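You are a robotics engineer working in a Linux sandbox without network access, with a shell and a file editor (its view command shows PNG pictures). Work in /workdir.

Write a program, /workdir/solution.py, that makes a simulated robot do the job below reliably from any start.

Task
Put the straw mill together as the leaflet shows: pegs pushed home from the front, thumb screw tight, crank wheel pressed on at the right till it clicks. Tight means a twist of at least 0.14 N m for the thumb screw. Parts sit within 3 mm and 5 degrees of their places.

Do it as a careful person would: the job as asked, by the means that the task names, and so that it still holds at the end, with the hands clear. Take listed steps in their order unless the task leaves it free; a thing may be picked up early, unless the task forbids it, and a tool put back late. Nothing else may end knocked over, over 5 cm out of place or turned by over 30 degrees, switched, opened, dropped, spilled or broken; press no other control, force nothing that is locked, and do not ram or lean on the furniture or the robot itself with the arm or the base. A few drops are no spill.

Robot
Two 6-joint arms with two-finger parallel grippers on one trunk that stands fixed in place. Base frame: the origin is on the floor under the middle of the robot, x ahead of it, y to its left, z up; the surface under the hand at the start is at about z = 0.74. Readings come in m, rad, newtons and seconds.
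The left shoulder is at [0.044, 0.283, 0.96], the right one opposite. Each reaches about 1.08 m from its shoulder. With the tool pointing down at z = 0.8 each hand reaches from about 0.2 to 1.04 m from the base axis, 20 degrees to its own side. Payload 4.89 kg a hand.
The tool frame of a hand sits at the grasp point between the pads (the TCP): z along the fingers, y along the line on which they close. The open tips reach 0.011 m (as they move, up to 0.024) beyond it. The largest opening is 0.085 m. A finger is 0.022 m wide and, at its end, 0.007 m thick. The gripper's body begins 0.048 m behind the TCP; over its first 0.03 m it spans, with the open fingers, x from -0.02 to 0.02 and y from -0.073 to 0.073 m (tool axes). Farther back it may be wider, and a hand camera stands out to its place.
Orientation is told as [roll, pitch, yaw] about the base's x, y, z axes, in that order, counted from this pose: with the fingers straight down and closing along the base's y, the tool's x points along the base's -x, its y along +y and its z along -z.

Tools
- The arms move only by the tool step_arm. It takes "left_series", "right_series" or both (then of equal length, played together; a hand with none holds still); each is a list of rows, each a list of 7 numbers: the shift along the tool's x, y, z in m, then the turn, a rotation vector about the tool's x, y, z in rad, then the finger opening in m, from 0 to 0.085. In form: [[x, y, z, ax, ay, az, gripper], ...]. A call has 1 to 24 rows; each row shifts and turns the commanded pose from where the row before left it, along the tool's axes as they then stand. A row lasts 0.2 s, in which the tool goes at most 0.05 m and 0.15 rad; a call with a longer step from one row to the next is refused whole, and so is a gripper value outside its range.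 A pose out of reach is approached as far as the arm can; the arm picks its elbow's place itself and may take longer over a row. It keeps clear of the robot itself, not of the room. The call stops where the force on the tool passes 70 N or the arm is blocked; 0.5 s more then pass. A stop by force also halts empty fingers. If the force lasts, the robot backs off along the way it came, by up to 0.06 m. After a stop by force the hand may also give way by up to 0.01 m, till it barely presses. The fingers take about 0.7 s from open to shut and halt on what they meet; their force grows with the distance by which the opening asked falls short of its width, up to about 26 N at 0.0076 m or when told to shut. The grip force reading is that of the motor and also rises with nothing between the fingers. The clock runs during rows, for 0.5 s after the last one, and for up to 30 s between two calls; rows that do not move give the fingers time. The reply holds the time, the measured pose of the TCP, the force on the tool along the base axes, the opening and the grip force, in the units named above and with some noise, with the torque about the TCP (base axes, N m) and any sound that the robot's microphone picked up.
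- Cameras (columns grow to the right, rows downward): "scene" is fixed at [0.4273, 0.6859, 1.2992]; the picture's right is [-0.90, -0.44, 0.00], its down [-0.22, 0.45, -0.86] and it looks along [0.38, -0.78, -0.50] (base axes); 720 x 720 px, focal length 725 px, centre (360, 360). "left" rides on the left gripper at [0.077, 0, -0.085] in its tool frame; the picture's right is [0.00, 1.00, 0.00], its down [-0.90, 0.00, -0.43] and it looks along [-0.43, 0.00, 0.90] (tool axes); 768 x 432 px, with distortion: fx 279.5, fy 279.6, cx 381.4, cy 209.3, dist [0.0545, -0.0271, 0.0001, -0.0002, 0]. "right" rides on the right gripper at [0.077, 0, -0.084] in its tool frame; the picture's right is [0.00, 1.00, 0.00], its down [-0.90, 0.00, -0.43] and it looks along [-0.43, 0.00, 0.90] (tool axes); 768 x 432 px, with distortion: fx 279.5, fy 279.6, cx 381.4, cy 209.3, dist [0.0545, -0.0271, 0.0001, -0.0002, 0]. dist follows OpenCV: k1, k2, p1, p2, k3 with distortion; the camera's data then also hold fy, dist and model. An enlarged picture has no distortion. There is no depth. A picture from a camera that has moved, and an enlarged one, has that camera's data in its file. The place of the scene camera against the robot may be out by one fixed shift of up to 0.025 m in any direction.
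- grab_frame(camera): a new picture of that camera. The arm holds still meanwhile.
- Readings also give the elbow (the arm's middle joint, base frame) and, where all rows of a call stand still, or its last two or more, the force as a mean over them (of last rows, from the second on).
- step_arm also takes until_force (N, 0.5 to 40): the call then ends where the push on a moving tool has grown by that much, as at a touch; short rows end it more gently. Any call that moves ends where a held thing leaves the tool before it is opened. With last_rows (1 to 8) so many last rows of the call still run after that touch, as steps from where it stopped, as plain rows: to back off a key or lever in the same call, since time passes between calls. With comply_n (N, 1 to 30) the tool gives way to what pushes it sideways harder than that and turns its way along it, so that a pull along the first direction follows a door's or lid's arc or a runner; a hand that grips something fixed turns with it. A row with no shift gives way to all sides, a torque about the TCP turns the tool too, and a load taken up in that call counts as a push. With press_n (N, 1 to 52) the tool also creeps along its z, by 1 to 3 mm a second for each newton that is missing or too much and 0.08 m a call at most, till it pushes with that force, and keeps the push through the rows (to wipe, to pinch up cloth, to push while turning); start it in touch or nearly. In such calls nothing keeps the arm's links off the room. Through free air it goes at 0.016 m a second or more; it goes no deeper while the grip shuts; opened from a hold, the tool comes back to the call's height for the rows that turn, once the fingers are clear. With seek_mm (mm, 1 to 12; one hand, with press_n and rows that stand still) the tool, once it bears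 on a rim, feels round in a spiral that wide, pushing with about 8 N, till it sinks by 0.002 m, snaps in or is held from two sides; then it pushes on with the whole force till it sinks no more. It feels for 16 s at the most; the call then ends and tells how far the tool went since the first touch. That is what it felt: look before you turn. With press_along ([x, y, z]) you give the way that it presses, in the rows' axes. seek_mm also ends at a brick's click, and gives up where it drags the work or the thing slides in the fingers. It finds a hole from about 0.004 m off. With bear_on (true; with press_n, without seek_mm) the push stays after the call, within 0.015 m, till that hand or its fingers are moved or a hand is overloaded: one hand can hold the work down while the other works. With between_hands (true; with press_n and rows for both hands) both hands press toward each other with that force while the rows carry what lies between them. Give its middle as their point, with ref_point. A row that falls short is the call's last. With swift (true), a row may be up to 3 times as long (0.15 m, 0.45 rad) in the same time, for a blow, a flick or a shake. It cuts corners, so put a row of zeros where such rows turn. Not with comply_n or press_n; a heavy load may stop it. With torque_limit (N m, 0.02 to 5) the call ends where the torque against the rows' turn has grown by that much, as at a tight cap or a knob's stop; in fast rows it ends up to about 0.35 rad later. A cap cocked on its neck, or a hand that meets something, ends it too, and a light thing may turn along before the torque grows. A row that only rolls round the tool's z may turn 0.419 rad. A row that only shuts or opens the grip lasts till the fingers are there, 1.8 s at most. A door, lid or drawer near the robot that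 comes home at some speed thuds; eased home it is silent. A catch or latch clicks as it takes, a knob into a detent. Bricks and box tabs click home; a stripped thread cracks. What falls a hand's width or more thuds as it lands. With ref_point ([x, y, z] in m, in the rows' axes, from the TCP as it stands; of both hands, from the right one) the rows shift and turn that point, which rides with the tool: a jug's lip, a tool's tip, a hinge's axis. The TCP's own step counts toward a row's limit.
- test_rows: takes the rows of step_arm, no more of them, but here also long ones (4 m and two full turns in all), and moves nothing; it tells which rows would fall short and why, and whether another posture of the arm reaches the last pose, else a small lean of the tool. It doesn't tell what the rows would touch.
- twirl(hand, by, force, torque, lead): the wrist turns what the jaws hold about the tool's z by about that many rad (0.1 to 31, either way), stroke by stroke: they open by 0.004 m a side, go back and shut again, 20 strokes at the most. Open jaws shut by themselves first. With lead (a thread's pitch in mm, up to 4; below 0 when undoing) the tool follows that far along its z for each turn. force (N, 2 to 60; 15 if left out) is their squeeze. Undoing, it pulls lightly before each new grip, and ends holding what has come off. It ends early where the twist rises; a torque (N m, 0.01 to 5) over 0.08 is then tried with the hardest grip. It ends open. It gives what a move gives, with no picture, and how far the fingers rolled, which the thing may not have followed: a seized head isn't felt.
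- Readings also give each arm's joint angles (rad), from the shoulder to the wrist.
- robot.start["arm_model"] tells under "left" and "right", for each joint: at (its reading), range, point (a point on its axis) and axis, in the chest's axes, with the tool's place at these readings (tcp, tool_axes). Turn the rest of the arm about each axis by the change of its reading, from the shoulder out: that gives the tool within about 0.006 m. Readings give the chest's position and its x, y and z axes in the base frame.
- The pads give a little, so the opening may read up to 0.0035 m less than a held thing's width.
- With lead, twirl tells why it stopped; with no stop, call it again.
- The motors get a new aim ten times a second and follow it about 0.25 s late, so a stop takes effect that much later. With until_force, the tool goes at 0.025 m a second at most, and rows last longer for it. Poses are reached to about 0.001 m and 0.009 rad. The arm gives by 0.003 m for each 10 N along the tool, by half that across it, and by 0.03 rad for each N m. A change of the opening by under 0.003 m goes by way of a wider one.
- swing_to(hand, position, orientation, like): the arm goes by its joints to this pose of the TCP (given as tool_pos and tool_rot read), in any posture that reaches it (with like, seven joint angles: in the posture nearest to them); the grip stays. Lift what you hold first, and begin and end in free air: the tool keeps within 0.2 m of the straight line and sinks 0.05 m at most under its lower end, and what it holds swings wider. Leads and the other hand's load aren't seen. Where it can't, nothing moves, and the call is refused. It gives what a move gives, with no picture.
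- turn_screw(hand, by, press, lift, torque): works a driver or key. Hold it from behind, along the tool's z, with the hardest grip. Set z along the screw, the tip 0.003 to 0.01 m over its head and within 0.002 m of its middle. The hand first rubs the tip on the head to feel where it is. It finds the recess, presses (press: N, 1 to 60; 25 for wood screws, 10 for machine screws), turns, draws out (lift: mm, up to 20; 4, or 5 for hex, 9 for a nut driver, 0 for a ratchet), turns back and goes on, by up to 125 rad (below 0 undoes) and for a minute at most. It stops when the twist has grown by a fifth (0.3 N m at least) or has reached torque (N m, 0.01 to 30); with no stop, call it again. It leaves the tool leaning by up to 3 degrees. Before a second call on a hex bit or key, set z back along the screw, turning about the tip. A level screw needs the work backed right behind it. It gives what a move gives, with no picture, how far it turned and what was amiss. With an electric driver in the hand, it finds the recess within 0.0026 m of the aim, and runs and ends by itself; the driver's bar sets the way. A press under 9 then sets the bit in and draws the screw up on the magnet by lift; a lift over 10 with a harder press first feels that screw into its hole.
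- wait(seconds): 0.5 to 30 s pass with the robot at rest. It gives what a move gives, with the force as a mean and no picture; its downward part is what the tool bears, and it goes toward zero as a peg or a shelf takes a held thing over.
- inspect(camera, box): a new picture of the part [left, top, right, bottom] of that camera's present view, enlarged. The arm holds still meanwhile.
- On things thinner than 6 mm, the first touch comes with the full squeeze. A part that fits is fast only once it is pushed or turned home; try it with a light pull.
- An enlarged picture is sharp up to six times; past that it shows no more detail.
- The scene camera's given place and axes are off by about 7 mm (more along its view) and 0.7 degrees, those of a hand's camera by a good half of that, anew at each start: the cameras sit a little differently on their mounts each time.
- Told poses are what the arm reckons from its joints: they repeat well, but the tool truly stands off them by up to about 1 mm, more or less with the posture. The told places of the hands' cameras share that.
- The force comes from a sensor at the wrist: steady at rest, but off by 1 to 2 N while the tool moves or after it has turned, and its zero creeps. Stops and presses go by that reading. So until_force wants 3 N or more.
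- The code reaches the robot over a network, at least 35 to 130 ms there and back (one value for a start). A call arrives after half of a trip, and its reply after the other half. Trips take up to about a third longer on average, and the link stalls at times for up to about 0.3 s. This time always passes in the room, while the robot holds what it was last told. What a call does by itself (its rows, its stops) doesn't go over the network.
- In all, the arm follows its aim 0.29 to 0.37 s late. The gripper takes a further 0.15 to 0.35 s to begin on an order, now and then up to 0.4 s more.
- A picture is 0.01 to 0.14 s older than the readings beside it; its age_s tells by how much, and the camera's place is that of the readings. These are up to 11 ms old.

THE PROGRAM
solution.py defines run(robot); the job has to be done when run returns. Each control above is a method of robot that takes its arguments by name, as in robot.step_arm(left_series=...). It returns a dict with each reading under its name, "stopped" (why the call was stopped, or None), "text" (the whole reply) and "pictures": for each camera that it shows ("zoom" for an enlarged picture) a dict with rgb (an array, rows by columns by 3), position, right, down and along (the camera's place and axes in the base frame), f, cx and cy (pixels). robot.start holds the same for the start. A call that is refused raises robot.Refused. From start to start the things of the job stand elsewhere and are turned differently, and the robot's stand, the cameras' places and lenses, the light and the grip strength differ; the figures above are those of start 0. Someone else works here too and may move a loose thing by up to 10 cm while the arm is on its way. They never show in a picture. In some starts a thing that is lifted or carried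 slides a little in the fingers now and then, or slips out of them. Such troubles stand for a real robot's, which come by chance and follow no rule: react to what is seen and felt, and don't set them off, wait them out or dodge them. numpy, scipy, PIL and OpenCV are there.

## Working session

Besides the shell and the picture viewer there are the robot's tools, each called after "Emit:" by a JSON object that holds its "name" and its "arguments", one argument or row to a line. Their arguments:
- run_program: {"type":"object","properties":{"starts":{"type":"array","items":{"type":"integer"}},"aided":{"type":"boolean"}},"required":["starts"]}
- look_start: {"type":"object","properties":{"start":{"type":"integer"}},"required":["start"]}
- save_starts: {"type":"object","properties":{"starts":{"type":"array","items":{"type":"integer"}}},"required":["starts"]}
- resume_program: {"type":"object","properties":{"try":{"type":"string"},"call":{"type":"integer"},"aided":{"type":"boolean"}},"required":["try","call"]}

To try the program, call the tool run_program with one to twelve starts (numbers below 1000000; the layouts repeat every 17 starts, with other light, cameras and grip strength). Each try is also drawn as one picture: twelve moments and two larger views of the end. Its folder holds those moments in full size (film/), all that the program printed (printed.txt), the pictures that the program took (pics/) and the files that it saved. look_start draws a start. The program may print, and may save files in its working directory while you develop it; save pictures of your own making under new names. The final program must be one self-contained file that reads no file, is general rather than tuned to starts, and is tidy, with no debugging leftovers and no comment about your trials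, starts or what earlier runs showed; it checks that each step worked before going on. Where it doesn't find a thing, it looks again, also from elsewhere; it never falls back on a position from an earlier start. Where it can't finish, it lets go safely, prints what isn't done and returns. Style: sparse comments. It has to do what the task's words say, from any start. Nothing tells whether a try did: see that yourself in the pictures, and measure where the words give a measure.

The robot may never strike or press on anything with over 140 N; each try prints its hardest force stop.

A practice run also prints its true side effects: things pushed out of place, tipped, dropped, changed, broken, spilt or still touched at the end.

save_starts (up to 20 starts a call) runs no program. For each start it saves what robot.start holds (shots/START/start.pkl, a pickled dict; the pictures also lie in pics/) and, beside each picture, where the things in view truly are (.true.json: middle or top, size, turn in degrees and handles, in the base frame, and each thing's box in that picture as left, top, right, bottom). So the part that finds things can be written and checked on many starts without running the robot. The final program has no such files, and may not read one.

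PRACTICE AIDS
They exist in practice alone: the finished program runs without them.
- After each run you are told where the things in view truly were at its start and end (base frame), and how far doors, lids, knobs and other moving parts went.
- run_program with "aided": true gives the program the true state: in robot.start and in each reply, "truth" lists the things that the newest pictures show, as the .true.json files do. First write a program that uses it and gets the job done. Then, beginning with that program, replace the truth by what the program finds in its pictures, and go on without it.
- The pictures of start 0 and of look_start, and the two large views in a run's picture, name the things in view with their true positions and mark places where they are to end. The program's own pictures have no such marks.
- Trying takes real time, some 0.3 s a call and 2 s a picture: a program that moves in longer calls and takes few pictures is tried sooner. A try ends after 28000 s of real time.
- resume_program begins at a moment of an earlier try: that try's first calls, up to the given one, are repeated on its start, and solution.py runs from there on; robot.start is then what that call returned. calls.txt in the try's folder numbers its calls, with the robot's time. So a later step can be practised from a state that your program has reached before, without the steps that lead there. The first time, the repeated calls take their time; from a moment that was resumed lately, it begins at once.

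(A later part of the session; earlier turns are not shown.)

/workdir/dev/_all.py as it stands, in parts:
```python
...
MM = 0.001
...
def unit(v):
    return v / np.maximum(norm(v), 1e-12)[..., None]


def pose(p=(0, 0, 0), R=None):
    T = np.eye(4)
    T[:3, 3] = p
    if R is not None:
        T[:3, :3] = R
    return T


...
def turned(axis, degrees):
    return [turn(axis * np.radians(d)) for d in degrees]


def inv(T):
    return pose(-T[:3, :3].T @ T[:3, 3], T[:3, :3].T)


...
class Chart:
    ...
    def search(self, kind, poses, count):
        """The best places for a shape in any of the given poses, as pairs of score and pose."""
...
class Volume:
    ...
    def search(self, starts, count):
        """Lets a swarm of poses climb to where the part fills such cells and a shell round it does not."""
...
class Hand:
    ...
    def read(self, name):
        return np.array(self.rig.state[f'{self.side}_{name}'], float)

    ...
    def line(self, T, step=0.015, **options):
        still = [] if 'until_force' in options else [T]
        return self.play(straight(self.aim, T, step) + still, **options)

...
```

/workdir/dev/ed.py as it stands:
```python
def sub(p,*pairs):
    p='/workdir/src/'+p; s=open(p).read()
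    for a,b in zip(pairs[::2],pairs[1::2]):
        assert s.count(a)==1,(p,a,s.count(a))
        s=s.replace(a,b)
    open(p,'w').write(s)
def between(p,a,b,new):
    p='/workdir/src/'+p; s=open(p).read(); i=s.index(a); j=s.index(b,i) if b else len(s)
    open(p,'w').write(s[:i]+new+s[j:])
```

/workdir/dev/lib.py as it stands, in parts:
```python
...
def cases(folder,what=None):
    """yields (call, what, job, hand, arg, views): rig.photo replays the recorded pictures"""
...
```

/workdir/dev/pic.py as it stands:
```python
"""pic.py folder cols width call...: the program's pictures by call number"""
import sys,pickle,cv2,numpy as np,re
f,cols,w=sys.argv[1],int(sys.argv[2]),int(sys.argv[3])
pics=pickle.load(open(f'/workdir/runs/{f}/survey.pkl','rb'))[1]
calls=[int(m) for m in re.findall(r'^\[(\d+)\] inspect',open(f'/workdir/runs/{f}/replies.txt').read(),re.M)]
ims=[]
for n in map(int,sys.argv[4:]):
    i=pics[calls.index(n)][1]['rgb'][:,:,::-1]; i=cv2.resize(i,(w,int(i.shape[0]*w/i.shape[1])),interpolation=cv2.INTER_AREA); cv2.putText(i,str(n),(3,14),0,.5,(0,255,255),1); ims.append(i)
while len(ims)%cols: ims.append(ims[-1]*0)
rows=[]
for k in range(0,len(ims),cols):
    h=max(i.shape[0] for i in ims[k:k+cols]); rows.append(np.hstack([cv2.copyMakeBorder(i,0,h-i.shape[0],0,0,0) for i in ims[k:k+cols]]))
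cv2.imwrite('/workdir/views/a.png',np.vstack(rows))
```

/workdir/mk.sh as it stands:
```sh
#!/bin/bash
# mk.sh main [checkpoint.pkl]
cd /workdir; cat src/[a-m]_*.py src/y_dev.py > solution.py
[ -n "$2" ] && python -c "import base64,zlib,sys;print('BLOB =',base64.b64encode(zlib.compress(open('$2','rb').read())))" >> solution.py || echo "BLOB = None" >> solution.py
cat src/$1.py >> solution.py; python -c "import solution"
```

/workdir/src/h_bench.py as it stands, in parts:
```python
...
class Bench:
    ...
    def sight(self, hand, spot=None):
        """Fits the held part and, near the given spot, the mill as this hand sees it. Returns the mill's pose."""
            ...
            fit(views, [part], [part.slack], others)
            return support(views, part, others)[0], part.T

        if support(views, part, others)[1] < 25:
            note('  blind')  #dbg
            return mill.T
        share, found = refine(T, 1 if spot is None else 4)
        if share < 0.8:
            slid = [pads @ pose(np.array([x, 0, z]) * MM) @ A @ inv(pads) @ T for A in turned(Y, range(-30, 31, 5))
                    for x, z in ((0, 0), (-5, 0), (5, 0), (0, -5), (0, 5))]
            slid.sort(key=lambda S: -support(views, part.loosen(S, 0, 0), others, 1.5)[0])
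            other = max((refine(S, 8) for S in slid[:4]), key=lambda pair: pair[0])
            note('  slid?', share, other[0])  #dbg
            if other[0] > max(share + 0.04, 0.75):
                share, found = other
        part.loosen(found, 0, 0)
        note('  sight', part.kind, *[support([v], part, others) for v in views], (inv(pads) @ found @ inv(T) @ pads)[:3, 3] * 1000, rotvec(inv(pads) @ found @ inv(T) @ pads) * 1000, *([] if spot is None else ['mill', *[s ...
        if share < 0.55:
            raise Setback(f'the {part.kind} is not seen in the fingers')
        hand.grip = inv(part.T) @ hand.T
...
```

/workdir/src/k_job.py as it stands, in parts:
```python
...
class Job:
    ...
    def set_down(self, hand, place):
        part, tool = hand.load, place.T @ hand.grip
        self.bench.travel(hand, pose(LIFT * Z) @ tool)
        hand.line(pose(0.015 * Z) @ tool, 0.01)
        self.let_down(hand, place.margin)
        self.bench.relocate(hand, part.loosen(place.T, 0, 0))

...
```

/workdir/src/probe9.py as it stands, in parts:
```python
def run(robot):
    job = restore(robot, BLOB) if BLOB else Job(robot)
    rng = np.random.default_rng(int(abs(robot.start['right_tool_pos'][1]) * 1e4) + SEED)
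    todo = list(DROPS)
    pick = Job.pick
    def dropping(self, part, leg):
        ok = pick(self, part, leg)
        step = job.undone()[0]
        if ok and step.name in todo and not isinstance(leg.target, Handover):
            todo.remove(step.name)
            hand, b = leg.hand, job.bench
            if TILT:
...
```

View /workdir/views/a.png

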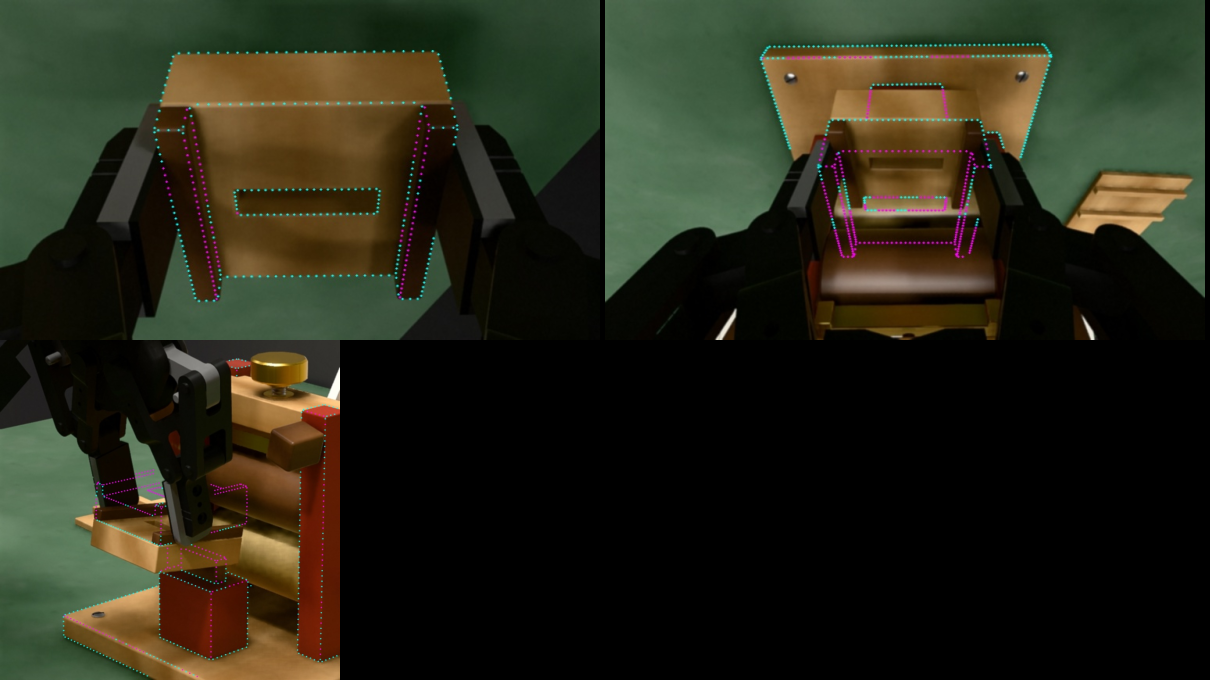

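```bash
cd /workdir/dev && python - <<'E'
from ed import *
sub('h_bench.py',"""            slid = [pads @ pose(np.array([x, 0, z]) * MM) @ A @ inv(pads) @ T for A in turned(Y, range(-30, 31, 5))
                    for x, z in ((0, 0), (-5, 0), (5, 0), (0, -5), (0, 5))]
""","""            shifts = [5 * X, -5 * X, 5 * Z, -5 * Z, *np.outer(range(0, 22, 3), unit(-pads[2, :3] * [1, 0, 1]))]
            slid = [pads @ pose(d * MM) @ A @ inv(pads) @ T for A in turned(Y, range(-30, 31, 5)) for d in shifts]
""","for S in slid[:4])","for S in slid[:6])")
sub('k_job.py',"hand.line(pose(0.015 * Z) @ tool, 0.01)","hand.line(pose(0.012 * Z) @ tool, 5 * MM, until_force=6)")
E
cat > s5.py <<'E'
from lib import *
for folder,calls in (('024_start115',[351]),('020_start26',[356,359]),('020_start23',[136]),('020_start19',[136]),('020_start28',[136]),('023_start103',[471])):
    for n,w,job,hand,arg,views in cases(folder,'sight'):
        if n+1 in calls or n+2 in calls:
            t=time.time()
            try: job.bench.sight(hand,arg)
            except Setback as e: print(e)
            print(folder,n,time.time()-t)
E
python s5.py
```

```text
  slid? 0.3419431071935836 0.8537323784834837
  sight guide (0.7602312972119928, 332) (0.9829906233830995, 238) [ 4.08  0.26 13.93] [-20.43 159.72   4.27] mill (0.9560138944186963, 204) (0.9180883665211667, 331) [0.84 0.15 0.58]
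024_start115 349 4.924001932144165
  slid? 0.7441903153946623 0.7448159597477919
  sight wheel (0.9004933565251351, 131) (0.6004002986243535, 162) [-0.29 -0.21  0.24] [-0.68  1.36  1.22] mill (0.9840764331210191, 67) (0.9682307575810104, 291) [ 0.4  -0.34  0.51]
020_start26 354 5.36780309677124
  slid? 0.659217727253209 0.6612376530778991
  sight wheel (0.7145596372163932, 53) (0.6381766854451115, 159) [-0.18 -0.09  0.21] [-0.89  4.52  1.76] mill (0.9615384615384616, 17) (0.9700043540930512, 229) [ 0.41 -0.37 -0.26]
020_start26 357 4.012158393859863
  slid? 0.314546385854328 0.7257412590832718
  sight guide (0.314546385854328, 299) [2.17 0.65 0.56] [  2.7  -18.67  -0.77]
the guide is not seen in the fingers
023_start103 470 3.745352268218994
```

```bash
cd /workdir && python - <<'E'
import re,glob
for d in sorted(glob.glob('runs/02[034]_*')):
    L=open(d+'/log.txt').read().split('\n'); R=open(d+'/replies.txt').read()
    for i,l in enumerate(L):
        if 'slipped' in l:
            n=int(l[1:l.index(']')]); plan=[x for x in L[:i] if ' plan ' in x][-1]; side='left' if re.search(r' left \d',plan) else 'right'
            closed=int([x for x in L[:i] if 'closed' in x][-1].split(']')[0][1:])
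            def pos(k):
                t=R[R.index(f'[{k}] '):]; return re.search(side+r'_tool_pos: (\[.*?\])',t)[1], re.search(r'clock: (\S+)',t)[1]
            print(d[5:],l[:40],'closed',closed,pos(closed),'lost',pos(n),'|',[x for x in L[i:] if 'found' in x][0][6:],'|',[x for x in L[i:] if ' plan ' in x][0][6:50])
E
```

```text
Traceback (most recent call last):
  File "<stdin>", line 10, in <module>
IndexError: list index out of range
```

```bash
cd /workdir && grep -A22 '^\[101\]' runs/024_start110/replies.txt | cut -c1-200
```

```text
[101] step_arm {'right_series': 14}
clock: 237.9
left_tool_pos: [0.5001, 0.4195, 1.0797]
left_tool_rot: [0.005, -0.004, 0.002]
left_ft_force: [-0.8, 0.2, 4.8]
left_moment: [-0.06, -0.13, 0.07]
left_width: 0.0488
left_gripper_force: 0.1
left_joint angles: [-0.307, -0.164, 0.0, 1.883, 1.724, 1.574, -0.304]
left_elbow: [-0.004, 0.392, 1.3789]
right_tool_pos: [0.7432, -0.0039, 0.9423]
right_tool_rot: [-0.007, -0.523, 1.792]
right_ft_force: [0.2, 0.5, -0.2]
right_moment: [-0.06, 0.03, 0.03]
right_width: 0.0
right_gripper_force: 33.3
right_joint angles: [0.223, 0.733, 0.0, 1.161, 1.902, 1.047, -1.566]
right_elbow: [0.3359, -0.35, 1.276]
right joints allow a turn about the tool's z of: [4.538, -1.396]
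chest position: [0.0, -0.0002, 0.9599]
chest axes: [[1.0, 0.0, -0.0001], [0.0, 1.0, 0.0], [0.0001, 0.0, 1.0]]
stopped in row 8 (right hand): the held thing left the tool; the commanded pose is now the measured one
```

```bash
cd /workdir && cat > dev/slips.py <<'E'
import re,glob,sys
for d in sorted(glob.glob(f'/workdir/runs/{sys.argv[1]}_*')):
    L=open(d+'/log.txt').read().split('\n'); R=open(d+'/replies.txt').read()
    for i,l in enumerate(L):
        if 'slipped' in l:
            n=int(l[1:l.index(']')]); plan=[x for x in L[:i] if ' plan ' in x][-1]; side='left' if re.search(r' left \d',plan) else 'right'
            closed=int([x for x in L[:i] if 'closed' in x][-1].split(']')[0][1:])
            def pos(k):
                t=R[R.index(f'[{k}] '):]; return re.search(side+r'_tool_pos: (\[.*?\])',t)[1]
            print(d[-12:],l[:28],'closed',closed,pos(closed),'lost',pos(n),'|',([x for x in L[i:] if 'found' in x]+[''])[0][6:],'|',([x for x in L[i:] if ' plan ' in x]+[''])[0][6:50])
E
python dev/slips.py '02[034]'
```

```text
/020_start21 [102] SETBACK the saddle sli closed 99 [0.7914, 0.0983, 0.7834] lost [0.8085, 0.0665, 0.9637] | found saddle 0.94 [806.7 108.9 748.8] | 
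023_start100 [261] SETBACK the guide slip closed 258 [0.7023, 0.1291, 0.773] lost [0.7918, 0.0327, 1.0024] | found guide 1.39 [766.6  69.9 749.8] False | plan back guide right 4.44 seat 0.00 [ 0.  0
023_start103 [100] SETBACK the saddle sli closed 99 [0.9562, 0.3135, 0.7832] lost [0.9562, 0.3133, 0.8233] | found saddle 1.41 [970.9 300.2 754.1] False | plan saddle left 3.63 seat 0.00 [20.3  0.  4
023_start103 [413] SETBACK the guide slip closed 410 [0.6976, -0.254, 0.7651] lost [0.7363, -0.1053, 0.8488] | found guide 1.32 [ 717.5 -161.9  752.5] False | plan front guide right 5.56 HANDOVER  [ -0. 
023_start106 [381] SETBACK the guide slip closed 378 [0.7774, 0.2264, 0.7639] lost [0.7781, 0.2104, 0.9446] | found guide 1.36 [775.9 234.7 749.7] False | plan front guide left 0.58 seat 0.00 [ 0.  1
024_start110 [101] SETBACK the saddle sli closed 98 [0.7416, -0.0035, 0.7812] lost [0.7432, -0.0039, 0.9423] | found saddle 1.40 [718.4   2.4 751.9] False 179.32 | plan saddle right 6.86 HANDOVER  [-16.2   0.
024_start110 [404] SETBACK the guide slip closed 401 [0.7229, -0.1786, 0.7752] lost [0.7246, -0.1779, 0.9886] | found guide 1.40 [ 729.5 -190.5  750. ] False 0.59 | plan back guide right 11.62 seat 0.01 [ 0.  
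024_start110 [494] SETBACK the wheel slip closed 493 [0.8051, -0.3418, 0.7651] lost [0.8056, -0.3421, 0.8033] | found wheel 1.42 [ 808.  -347.2  760.5] True 0.64 | plan crank wheel right 4.01 seat 0.00 [-9.6 
024_start115 [142] SETBACK the peg slippe closed 139 [0.6934, -0.1894, 0.7664] lost [0.7087, -0.0387, 0.9023] | found peg 1.38 [ 727.7 -178.5  748.7] True 0.89 | plan left peg right 0.48 seat 0.00 [ -0.  -1
```

```bash
cd /workdir && sed -i 's/    todo = list(DROPS)/    todo = list(rng.permutation(DROPS)[:COUNT])/' src/probe9.py && ./mk.sh probe9 && echo "SEED, TILT, SHARE, COUNT, DROPS = 1, False, (0.15,0.7), 5, ['pale roller','dark roller','bridge','thumb screw','back guide','front guide','crank wheel']" >> solution.py
```

```text
(no output)
```

Emit:
{"name": "run_program", "arguments": {
  "starts": [47,48,49,50,51,52,53,77],
  "aided": true
}}

```text
start 47: the program ran to its end; ended at 2568 s after 942 calls; force stops 0; side effects: none; picture: runs/025_start47/film.png
truly, at the start (base frame, m): long pale roller middle [0.908, 0.109, 0.765], turned 90.0 degrees; short dark roller middle [0.989, 0.111, 0.765], turned 81.0 degrees; brass saddle middle [0.783, 0.145, 0.753], turned 42.0 degrees; beech bridge middle [0.91, -0.451, 0.749], turned -179.0 degrees; locking peg middle [0.72, -0.212, 0.749], turned -129.0 degrees; straw guide middle [0.684, 0.26, 0.75], turned -61.0 degrees; locking peg middle [0.926, -0.197, 0.749], turned -77.0 degrees; straw guide middle [0.803, 0.295, 0.75], turned -70.0 degrees; thumb screw middle [0.796, -0.347, 0.762], turned 1.0 degrees; crank wheel middle [0.696, -0.316, 0.76], turned -25.0 degrees; screw block middle [0.807, -0.374, 0.752], turned -72.0 degrees; beaded caul middle [0.71, -0.655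, 0.747], turned -90.0 degrees
truly, at the end (base frame, m): long pale roller middle [0.855, -0.095, 0.799], turned -152.0 degrees; short dark roller middle [0.989, 0.111, 0.765], turned 154.0 degrees; brass saddle middle [0.783, 0.145, 0.753], turned 42.0 degrees; beech bridge middle [0.91, -0.451, 0.749], turned -179.0 degrees; locking peg middle [0.72, -0.212, 0.749], turned -129.0 degrees; straw guide middle [0.684, 0.26, 0.75], turned -61.0 degrees; locking peg middle [0.926, -0.197, 0.749], turned -77.0 degrees; straw guide middle [0.803, 0.295, 0.75], turned -70.0 degrees; thumb screw middle [0.796, -0.347, 0.762], turned 1.0 degrees; crank wheel middle [0.696, -0.316, 0.76], turned -25.0 degrees
pale roller: dropped for the test
pale roller: no pale roller is seen
pale roller: no pale roller is seen
pale roller: no pale roller is seen
pale roller: no pale roller is seen
pale roller: no pale roller is seen
pale roller: no pale roller is seen
pale roller: no pale roller is seen
pale roller: no pale roller is seen
the pale roller could not be put in

start 48: the program ran to its end; ended at 2153 s after 897 calls; force stops 0; side effects: none; picture: runs/025_start48/film.png
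truly, at the start (base frame, m): long pale roller middle [0.78, 0.25, 0.765], turned 73.0 degrees; short dark roller middle [0.858, 0.229, 0.765], turned 64.0 degrees; brass saddle middle [0.683, 0.086, 0.753], turned 1.0 degrees; beech bridge middle [0.681, -0.426, 0.749], turned -162.0 degrees; locking peg middle [0.828, -0.18, 0.749], turned -120.0 degrees; straw guide middle [0.658, 0.203, 0.75], turned 162.0 degrees; locking peg middle [0.825, -0.25, 0.749], turned -108.0 degrees; straw guide middle [0.683, 0.386, 0.75], turned -22.0 degrees; thumb screw middle [0.72, -0.213, 0.766], turned -155.0 degrees; crank wheel middle [0.833, -0.35, 0.76], turned -113.0 degrees; screw block middle [0.72, -0.213, 0.752], turned -65.0 degrees; roller rest middle [0.821, 0.244, 0.745], turned -112.0 degrees
truly, at the end (base frame, m): long pale roller middle [0.84, -0.04, 0.792], turned 0.0 degrees; short dark roller middle [0.841, -0.03, 0.832], turned 0.0 degrees; brass saddle middle [0.84, -0.03, 0.85], turned -90.0 degrees; beech bridge middle [0.84, -0.03, 0.878], turned -90.0 degrees; locking peg middle [0.83, -0.086, 0.878], turned -89.0 degrees; straw guide middle [0.896, -0.03, 0.804], turned 90.0 degrees; locking peg middle [0.83, 0.025, 0.878], turned -90.0 degrees; straw guide middle [0.678, -0.331, 0.75], turned 90.0 degrees; thumb screw middle [0.84, -0.03, 0.886], turned 115.0 degrees; crank wheel middle [0.833, -0.35, 0.76], turned -113.0 degrees; screw block middle [0.72, -0.213, 0.752], turned -65.0 degrees
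dark roller: dropped for the test
bridge: dropped for the test
right peg: the peg is not where it was
back guide: dropped for the test
back guide: the back guide does not go in
back guide: the guide is not where it was
back guide: the guide is not where it was
back guide: the guide is not where it was
back guide: the guide is not where it was
back guide: the back guide does not go in
back guide: the back guide does not go in
back guide: the back guide does not go in
the back guide could not be put in

start 49: the program ran to its end; ended at 2547 s after 942 calls; force stops 0; side effects: mill drive on the floor; mill guide2 on the floor; picture: runs/025_start49/film.png
truly, at the start (base frame, m): long pale roller middle [0.919, 0.134, 0.765], turned 94.0 degrees; short dark roller middle [0.999, 0.141, 0.765], turned 84.0 degrees; brass saddle middle [0.736, -0.016, 0.753], turned -103.0 degrees; beech bridge middle [1.003, -0.408, 0.749], turned -28.0 degrees; locking peg middle [0.905, -0.221, 0.749], turned -76.0 degrees; straw guide middle [0.913, 0.268, 0.75], turned 170.0 degrees; locking peg middle [0.707, -0.207, 0.749], turned -62.0 degrees; straw guide middle [0.702, 0.13, 0.75], turned 87.0 degrees; thumb screw middle [0.791, -0.39, 0.762], turned 23.0 degrees; crank wheel middle [0.671, -0.351, 0.76], turned -86.0 degrees; screw block middle [0.819, -0.396, 0.752], turned -105.0 degrees; beaded caul middle [0.71, -0.655, 0.747], turned -90.0 degrees
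truly, at the end (base frame, m): long pale roller middle [0.275, 0.4, 0.02], turned 95.0 degrees; short dark roller middle [0.999, 0.142, 0.765], turned -2.0 degrees; brass saddle middle [0.736, -0.016, 0.753], turned -103.0 degrees; beech bridge middle [1.003, -0.408, 0.749], turned -28.0 degrees; locking peg middle [0.905, -0.221, 0.749], turned -76.0 degrees; straw guide middle [0.913, 0.268, 0.75], turned 170.0 degrees; locking peg middle [0.707, -0.207, 0.749], turned -62.0 degrees; straw guide middle [0.288, 0.032, 0.01], turned -51.0 degrees; thumb screw middle [0.791, -0.39, 0.762], turned 23.0 degrees; crank wheel middle [0.671, -0.351, 0.76], turned -86.0 degrees
pale roller: dropped for the test
pale roller: no pale roller is seen
pale roller: no pale roller is seen
pale roller: no pale roller is seen
pale roller: no pale roller is seen
pale roller: no pale roller is seen
pale roller: no pale roller is seen
pale roller: no pale roller is seen
pale roller: no pale roller is seen
the pale roller could not be put in

start 50: the program ran to its end; ended at 2067 s after 891 calls; force stops 0; side effects: none; picture: runs/025_start50/film.png
truly, at the start (base frame, m): long pale roller middle [0.836, 0.153, 0.765], turned 123.0 degrees; short dark roller middle [0.902, 0.198, 0.765], turned 114.0 degrees; brass saddle middle [0.72, 0.287, 0.753], turned 83.0 degrees; beech bridge middle [0.96, -0.264, 0.749], turned 98.0 degrees; locking peg middle [0.714, -0.094, 0.749], turned 65.0 degrees; straw guide middle [1.004, 0.335, 0.75], turned 108.0 degrees; locking peg middle [0.763, -0.177, 0.749], turned -97.0 degrees; straw guide middle [0.87, 0.327, 0.75], turned 82.0 degrees; thumb screw middle [0.863, -0.356, 0.766], turned -172.0 degrees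; crank wheel middle [0.778, -0.358, 0.76], turned 101.0 degrees
truly, at the end (base frame, m): long pale roller middle [0.89, -0.038, 0.792], turned 0.0 degrees; short dark roller middle [0.889, -0.029, 0.832], turned 180.0 degrees; brass saddle middle [0.89, -0.03, 0.85], turned 90.0 degrees; beech bridge middle [0.89, -0.03, 0.878], turned -90.0 degrees; locking peg middle [0.88, -0.086, 0.878], turned -90.0 degrees; straw guide middle [0.834, -0.03, 0.804], turned -90.0 degrees; locking peg middle [0.88, 0.025, 0.878], turned -90.0 degrees; straw guide middle [0.946, -0.031, 0.804], turned -90.0 degrees; thumb screw middle [0.89, -0.03, 0.886], turned 95.0 degrees; crank wheel middle [0.89, -0.118, 0.792], turned 180.0 degrees
dark roller: dropped for the test
bridge: dropped for the test
back guide: dropped for the test
back guide: the guide slipped out of the fingers
back guide: the guide slipped out of the fingers
front guide: dropped for the test
front guide: no clear way for the left arm
crank wheel: dropped for the test
crank wheel: the wheel slipped out of the fingers

start 51: the program ran to its end; ended at 1762 s after 740 calls; force stops 0; side effects: mill drive was dropped, not set down; mill bridge was dropped, not set down; mill idler was dropped, not set down; mill screw was dropped, not set down; picture: runs/025_start51/film.png
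truly, at the start (base frame, m): long pale roller middle [0.915, 0.178, 0.765], turned 81.0 degrees; short dark roller middle [0.995, 0.167, 0.765], turned 71.0 degrees; brass saddle middle [0.795, 0.348, 0.753], turned 6.0 degrees; beech bridge middle [0.97, -0.178, 0.749], turned -105.0 degrees; locking peg middle [0.748, -0.169, 0.749], turned -120.0 degrees; straw guide middle [0.673, 0.018, 0.75], turned 63.0 degrees; locking peg middle [0.748, -0.262, 0.749], turned -79.0 degrees; straw guide middle [0.708, 0.216, 0.75], turned 54.0 degrees; thumb screw middle [0.854, -0.309, 0.762], turned 88.0 degrees; crank wheel middle [0.745, -0.356, 0.76], turned 71.0 degrees; screw block middle [0.82, -0.35, 0.752], turned -90.0 degrees
truly, at the end (base frame, m): long pale roller middle [0.84, -0.038, 0.792], turned 0.0 degrees; short dark roller middle [0.839, -0.029, 0.832], turned 0.0 degrees; brass saddle middle [0.84, -0.03, 0.85], turned -90.0 degrees; beech bridge middle [0.84, -0.031, 0.878], turned 90.0 degrees; locking peg middle [0.83, -0.086, 0.878], turned -90.0 degrees; straw guide middle [0.896, -0.03, 0.804], turned -90.0 degrees; locking peg middle [0.83, 0.024, 0.878], turned -90.0 degrees; straw guide middle [0.784, -0.031, 0.804], turned 90.0 degrees; thumb screw middle [0.84, -0.031, 0.886], turned 81.0 degrees; crank wheel middle [0.84, -0.118, 0.792], turned 179.0 degrees
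pale roller: dropped for the test
dark roller: dropped for the test
bridge: dropped for the test
thumb screw: dropped for the test
crank wheel: dropped for the test

start 52: the program ran to its end; ended at 640 s after 217 calls; force stops 0; side effects: none; picture: runs/025_start52/film.png
truly, at the start (base frame, m): long pale roller middle [0.803, 0.136, 0.765], turned 100.0 degrees; short dark roller middle [0.882, 0.152, 0.765], turned 91.0 degrees; brass saddle middle [0.97, 0.299, 0.753], turned -54.0 degrees; beech bridge middle [0.976, -0.217, 0.749], turned 49.0 degrees; locking peg middle [0.738, -0.249, 0.749], turned -104.0 degrees; straw guide middle [0.801, 0.291, 0.75], turned -139.0 degrees; locking peg middle [0.788, -0.321, 0.749], turned -111.0 degrees; straw guide middle [0.989, -0.018, 0.75], turned 81.0 degrees; thumb screw middle [0.811, -0.401, 0.762], turned -63.0 degrees; crank wheel middle [0.705, -0.423, 0.76], turned -34.0 degrees; screw block middle [0.808, -0.432, 0.752], turned -115.0 degrees; roller rest middle [0.842, 0.148, 0.745], turned -85.0 degrees; beaded caul middle [0.71, -0.655, 0.747], turned -90.0 degrees
truly, at the end (base frame, m): long pale roller middle [0.837, 0.131, 0.767], turned -151.0 degrees; short dark roller middle [0.883, 0.153, 0.765], turned 5.0 degrees; brass saddle middle [0.97, 0.299, 0.753], turned -54.0 degrees; beech bridge middle [0.976, -0.217, 0.749], turned 49.0 degrees; locking peg middle [0.738, -0.249, 0.749], turned -104.0 degrees; straw guide middle [0.801, 0.291, 0.75], turned -139.0 degrees; locking peg middle [0.788, -0.321, 0.749], turned -111.0 degrees; straw guide middle [0.989, -0.018, 0.75], turned 81.0 degrees; thumb screw middle [0.811, -0.401, 0.762], turned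 -63.0 degrees; crank wheel middle [0.705, -0.423, 0.76], turned -34.0 degrees; screw block middle [0.808, -0.432, 0.752], turned -115.0 degrees
pale roller: dropped for the test
pale roller: no way was found to bring the pale roller to its place
pale roller: no way was found to bring the pale roller to its place
pale roller: no way was found to bring the pale roller to its place
pale roller: no way was found to bring the pale roller to its place
pale roller: no way was found to bring the pale roller to its place
pale roller: no way was found to bring the pale roller to its place
pale roller: no way was found to bring the pale roller to its place
pale roller: no way was found to bring the pale roller to its place
the pale roller could not be put in

start 53: the program ran to its end; ended at 1978 s after 807 calls; force stops 0; side effects: mill bridge was dropped, not set down; mill drive was dropped, not set down; mill idler was dropped, not set down; picture: runs/025_start53/film.png
truly, at the start (base frame, m): long pale roller middle [0.824, 0.19, 0.765], turned 78.0 degrees; short dark roller middle [0.904, 0.175, 0.765], turned 68.0 degrees; brass saddle middle [0.69, 0.048, 0.753], turned 2.0 degrees; beech bridge middle [0.681, -0.484, 0.749], turned 179.0 degrees; locking peg middle [0.879, -0.239, 0.749], turned 84.0 degrees; straw guide middle [0.713, 0.222, 0.75], turned -73.0 degrees; locking peg middle [0.697, -0.301, 0.749], turned -63.0 degrees; straw guide middle [0.854, 0.34, 0.75], turned -15.0 degrees; thumb screw middle [0.804, -0.36, 0.766], turned -150.0 degrees; crank wheel middle [0.718, -0.41, 0.76], turned -75.0 degrees
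truly, at the end (base frame, m): long pale roller middle [0.84, -0.088, 0.792], turned 180.0 degrees; short dark roller middle [0.839, -0.079, 0.832], turned 0.0 degrees; brass saddle middle [0.84, -0.08, 0.85], turned -90.0 degrees; beech bridge middle [0.84, -0.08, 0.878], turned -90.0 degrees; locking peg middle [0.83, -0.135, 0.878], turned -89.0 degrees; straw guide middle [0.896, -0.081, 0.804], turned -90.0 degrees; locking peg middle [0.83, -0.026, 0.878], turned -90.0 degrees; straw guide middle [0.784, -0.08, 0.804], turned 90.0 degrees; thumb screw middle [0.84, -0.08, 0.886], turned 150.0 degrees; crank wheel middle [0.84, -0.168, 0.792], turned 180.0 degrees
pale roller: dropped for the test
dark roller: dropped for the test
bridge: dropped for the test
bridge: the bridge slipped out of the fingers
bridge: the bridge slipped out of the fingers
thumb screw: dropped for the test
back guide: the fingers did not close on the guide as they should
crank wheel: dropped for the test

start 77: the program ran to its end; ended at 1714 s after 735 calls; force stops 0; side effects: none; picture: runs/025_start77/film.png
truly, at the start (base frame, m): long pale roller middle [0.526, 0.131, 0.765], turned -171.0 degrees; short dark roller middle [0.511, 0.21, 0.765], turned 180.0 degrees; brass saddle middle [0.667, 0.291, 0.753], turned -179.0 degrees; beech bridge middle [0.927, 0.274, 0.749], turned -19.0 degrees; locking peg middle [0.857, 0.173, 0.749], turned -16.0 degrees; straw guide middle [0.615, 0.018, 0.75], turned -146.0 degrees; locking peg middle [0.789, 0.017, 0.749], turned 176.0 degrees; straw guide middle [0.492, 0.035, 0.75], turned 107.0 degrees; thumb screw middle [0.966, 0.19, 0.762], turned -88.0 degrees; crank wheel middle [0.924, 0.02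, 0.76], turned 36.0 degrees; straw mill leaflet middle [0.858, 0.498, 0.873], turned -6.0 degrees; roller rest middle [0.514, 0.17, 0.745], turned 4.0 degrees
truly, at the end (base frame, m): long pale roller middle [0.738, 0.191, 0.792], turned -90.0 degrees; short dark roller middle [0.729, 0.189, 0.832], turned -90.0 degrees; brass saddle middle [0.729, 0.19, 0.85], turned 180.0 degrees; beech bridge middle [0.73, 0.19, 0.878], turned 0.0 degrees; locking peg middle [0.786, 0.18, 0.878], turned 0.0 degrees; straw guide middle [0.73, 0.134, 0.804], turned -180.0 degrees; locking peg middle [0.675, 0.18, 0.878], turned 0.0 degrees; straw guide middle [0.73, 0.246, 0.804], turned 0.0 degrees; thumb screw middle [0.73, 0.19, 0.886], turned -145.0 degrees; crank wheel middle [0.818, 0.191, 0.792], turned 90.0 degrees; roller rest middle [0.514, 0.169, 0.745], turned 4.0 degrees; straw mill leaflet middle [0.857, 0.499, 0.873], turned -7.0 degrees
dark roller: dropped for the test
bridge: dropped for the test
thumb screw: dropped for the test
back guide: dropped for the test
crank wheel: dropped for the test
```

```bash
cd /workdir; awk '/DROP guide/{p=1} p' runs/025_start48/log.txt | grep -v "refit wheel\|  top" | cut -c1-175 | head -100
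```

```text
[397] DROP guide [902.4 -30.3 971.4]
[397] SETBACK dropped for the test
[414]   refit guide (0.98 1041)  [-0.3 -0.3 -0.7  5.1  3.4  0.4]
[433] found guide 1.09 [ 714.8 -513.1  722.4] True 178.31
[433] search 0 []
[433] plan back guide left 8.21 seat 0.01 [ 0.   9.9 33.7] 54.00 0.00
[437]   refit guide (1.00 347)  [ 0.  -0.6 -0.2  2.9  1.5 -3.6]
[440]   closed 54.00 30.10 [-0.2 -0.2  0.6] [ 0.8  0.2 -0.1]
[442]   sight guide (0.94 333) [-0.1  0.9 -0.3] [-1.3 -2.5  3.5]
[446]   blind
[449]   blind
[450]   aim [-0.1 -0.3 -8.1]
[451]   entered -7.88 [-0.9  0.5 17.1]
[452]   in [ -0.3  -0.6 -21.1] [-0.8  0.5 17.3] False thud
[455]   blind
[456]   aim [-0.5 -0.5 -8. ]
[457]   entered -7.94 [-0.4  0.4 17.4]
[458]   in [ -0.6  -0.6 -21.2] [-0.6  0.1 17.1] False thud
[461]   blind
[462]   aim [-0.6 -0.7 -8.1]
[463]   entered -7.99 [-0.9  0.6 17.2]
[464]   in [ -0.6  -0.6 -21.2] [-0.8  0.3 17. ] False thud
[467]   blind
[468]   aim [-0.6 -0.7 -8.1]
[469]   entered -8.01 [-1.2  0.5 17.3]
[470]   in [ -0.6  -0.8 -21.2] [-0.9  0.2 17.3] False thud
[473]   blind
[474]   aim [-0.6 -0.8 -8. ]
[475]   entered -8.03 [-0.7  0.3 16.9]
[476]   in [ -0.6  -0.7 -21.2] [-0.5  0.5 17. ] False thud
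[479]   blind
[480]   aim [-0.5 -0.8 -8. ]
[481]   entered -7.89 [-1.3  0.2 17. ]
[482]   in [ -0.6  -0.7 -21.1] [-1.1  0.5 17.2] False thud
[484] SETBACK the back guide does not go in
[488]   down 0.20 [0.1 0.3 0.4] stopped in row 10 (left hand): the force on the tool changed by as much as was asked; the commanded pose now lies on the row's line, as far alo
[491]   refit guide (0.99 347)  [ 1.  -0.5  0.1  0.8 -1.5  2.4]
[509]   refit guide (0.54 536) FREE [ -0.4   0.3   2.  -35.2 -12.6  -1.8]
[509]   refit guide (0.99 1019)  [-0.5  0.3 -0.4 -2.3 -4.3  0.2]
[528] found guide 1.06 [ 706.8 -506.8  755.3] True 178.28
[528] search 0 []
[528] plan back guide right 4.76 HANDOVER  [0. 9. 1.] 54.00 0.00
[532]   refit guide (0.29 233) FREE [  0.4  -0.8  -4.  -18.4 -18.4 -17.3]
[532] SETBACK the guide is not where it was
[549]   refit guide (0.99 1041)  [-0.1  0.1 -0.3 -1.  -4.5 -0.6]
[568] found guide 0.95 [ 706.2 -506.1  758.4] False 169.30
[568] search 0 []
[568] plan back guide right 4.78 HANDOVER  [ -0.  -10.7  -0.9] 54.00 0.00
[572]   refit guide (0.34 195) FREE [  2.6  -7.7  -1.6  53.6  15.6 -49.5]
[572] SETBACK the guide is not where it was
[589]   refit guide (0.99 1037)  [ 0.2 -0.1 -0.3 -2.  -4.1 -0.7]
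[608] found guide 0.99 [ 893.6 -509.   748.1] False 177.85
[608] search 0 []
[608] plan back guide right 5.13 HANDOVER  [ -0.  -12.7  -3.1] 54.00 0.00
[612]   refit guide (0.40 197)  [ 1.  -1.1  0.6 -1.2 -1.2  0.1]
[612] SETBACK the guide is not where it was
[629]   refit guide (0.99 1041)  [-0.1  0.1 -0.5 -1.6 -4.   0.6]
[648] found guide 0.83 [ 892.9 -508.2  750.1] True 178.53
[648] search 0 []
[648] plan back guide right 5.13 HANDOVER  [-0.  -6.5 -3.6] 54.00 0.00
[652]   refit guide (0.52 168)  [ 1.4 -1.1  0.5  0.2 -0.   2.7]
[652] SETBACK the guide is not where it was
[669]   refit guide (0.99 1040)  [ 0.2 -0.  -0.6 -2.  -3.9 -0. ]
[688] found guide 0.91 [ 801.4 -511.   746. ] False 169.41
[688] search 0 []
[688] plan back guide right 5.38 seat 0.00 [ 0.   6.2 35.5] 54.00 0.00
[692]   refit guide (0.97 347)  [-0.4 -0.4  0.1 -0.9 -0.5 -2.9]
[695]   closed 54.00 30.10 [-0.2 -0.1  2.5] [-0.6 -0.3 -0.7]
[697]   sight guide (0.89 323) [-0.7 -0.1 -0. ] [ 0.1 -1.4 -1.8]
[701]   blind
[704]   blind
[705]   aim [-0.  -0.5 -8. ]
[706]   entered -7.66 [-0.4 -0.7 16.3]
[707]   in [  0.3  -1.1 -20.6] [ 0.  -0.4  1.4] True thud
[710]   blind
[711]   aim [-0.4  0.3 -7.4]
[712]   entered -7.15 [ 0.  -1.1 16.2]
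[713]   in [  0.1  -0.  -20.3] [-0.7  0.4  2.6] True thud
[716]   blind
[717]   aim [ 0.1  1.  -7.1]
[718]   entered -6.84 [-1.6  0.5 19. ]
[719]   in [  0.6   0.7 -19.8] [-3.7  0.4 26.2] False thud
[722]   blind
[723]   aim [ 0.4  0.8 -6.8]
[724]   entered -6.67 [ 0.2 -0.4 17.2]
[725]   in [  0.6   0.8 -19.9] [-0.3 -0.6 24.9] False thud
[728]   blind
[729]   aim [ 0.6  0.8 -6.8]
[730]   entered -6.73 [ 0.6 -0.1 16. ]
[731]   in [  0.6   0.9 -19.9] [-0.4 -0.4 24.4] False thud
[734]   blind
[735]   aim [ 0.6  0.9 -6.8]
[736]   entered -6.66 [-1.2  0.4 17.3]
[737]   in [  0.5   0.9 -19.8] [-0.1  0.  24.7] False thud
[739] SETBACK the back guide does not go in
[743]   down -1.08 [-0.3 -0.3  3.2] None
[746]   refit guide (0.98 347)  [-1.1 -0.2  0.1 -0.6  0.4 -5.6]
[763]   refit guide (0.71 602) FREE [  1.3  -0.6   0.2 -46.2  45.3  49.1]
[763]   refit guide (0.98 995)  [-0.  -0.2 -0.1  1.6 -5.1  0.9]
[763] search 0 []
```

```bash
cd /workdir/dev && python pic.py 025_start48 3 500 $(grep -oP '^\[\K\d+(?=\] inspect)' ../runs/025_start48/replies.txt | awk '$1>414 && $1<=433') && cp ../views/a.png ../views/b.png; grep -n "DROP\|search\|found" ../runs/025_start47/log.txt | sed -n '12,16p';  python pic.py 025_start47 3 500 $(grep -oP '^\[\K\d+(?=\] inspect)' ../runs/025_start47/replies.txt | awk '$1>75 && $1<=94')
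```

```text
18:[53] DROP pale roller [ 855.1  -25.7 1012.3]
32:[90] search 0 ['pale roller']
45:[127] search 50 ['pale roller']
58:[164] search -50 ['pale roller']
72:[201] search 0 ['pale roller']
```

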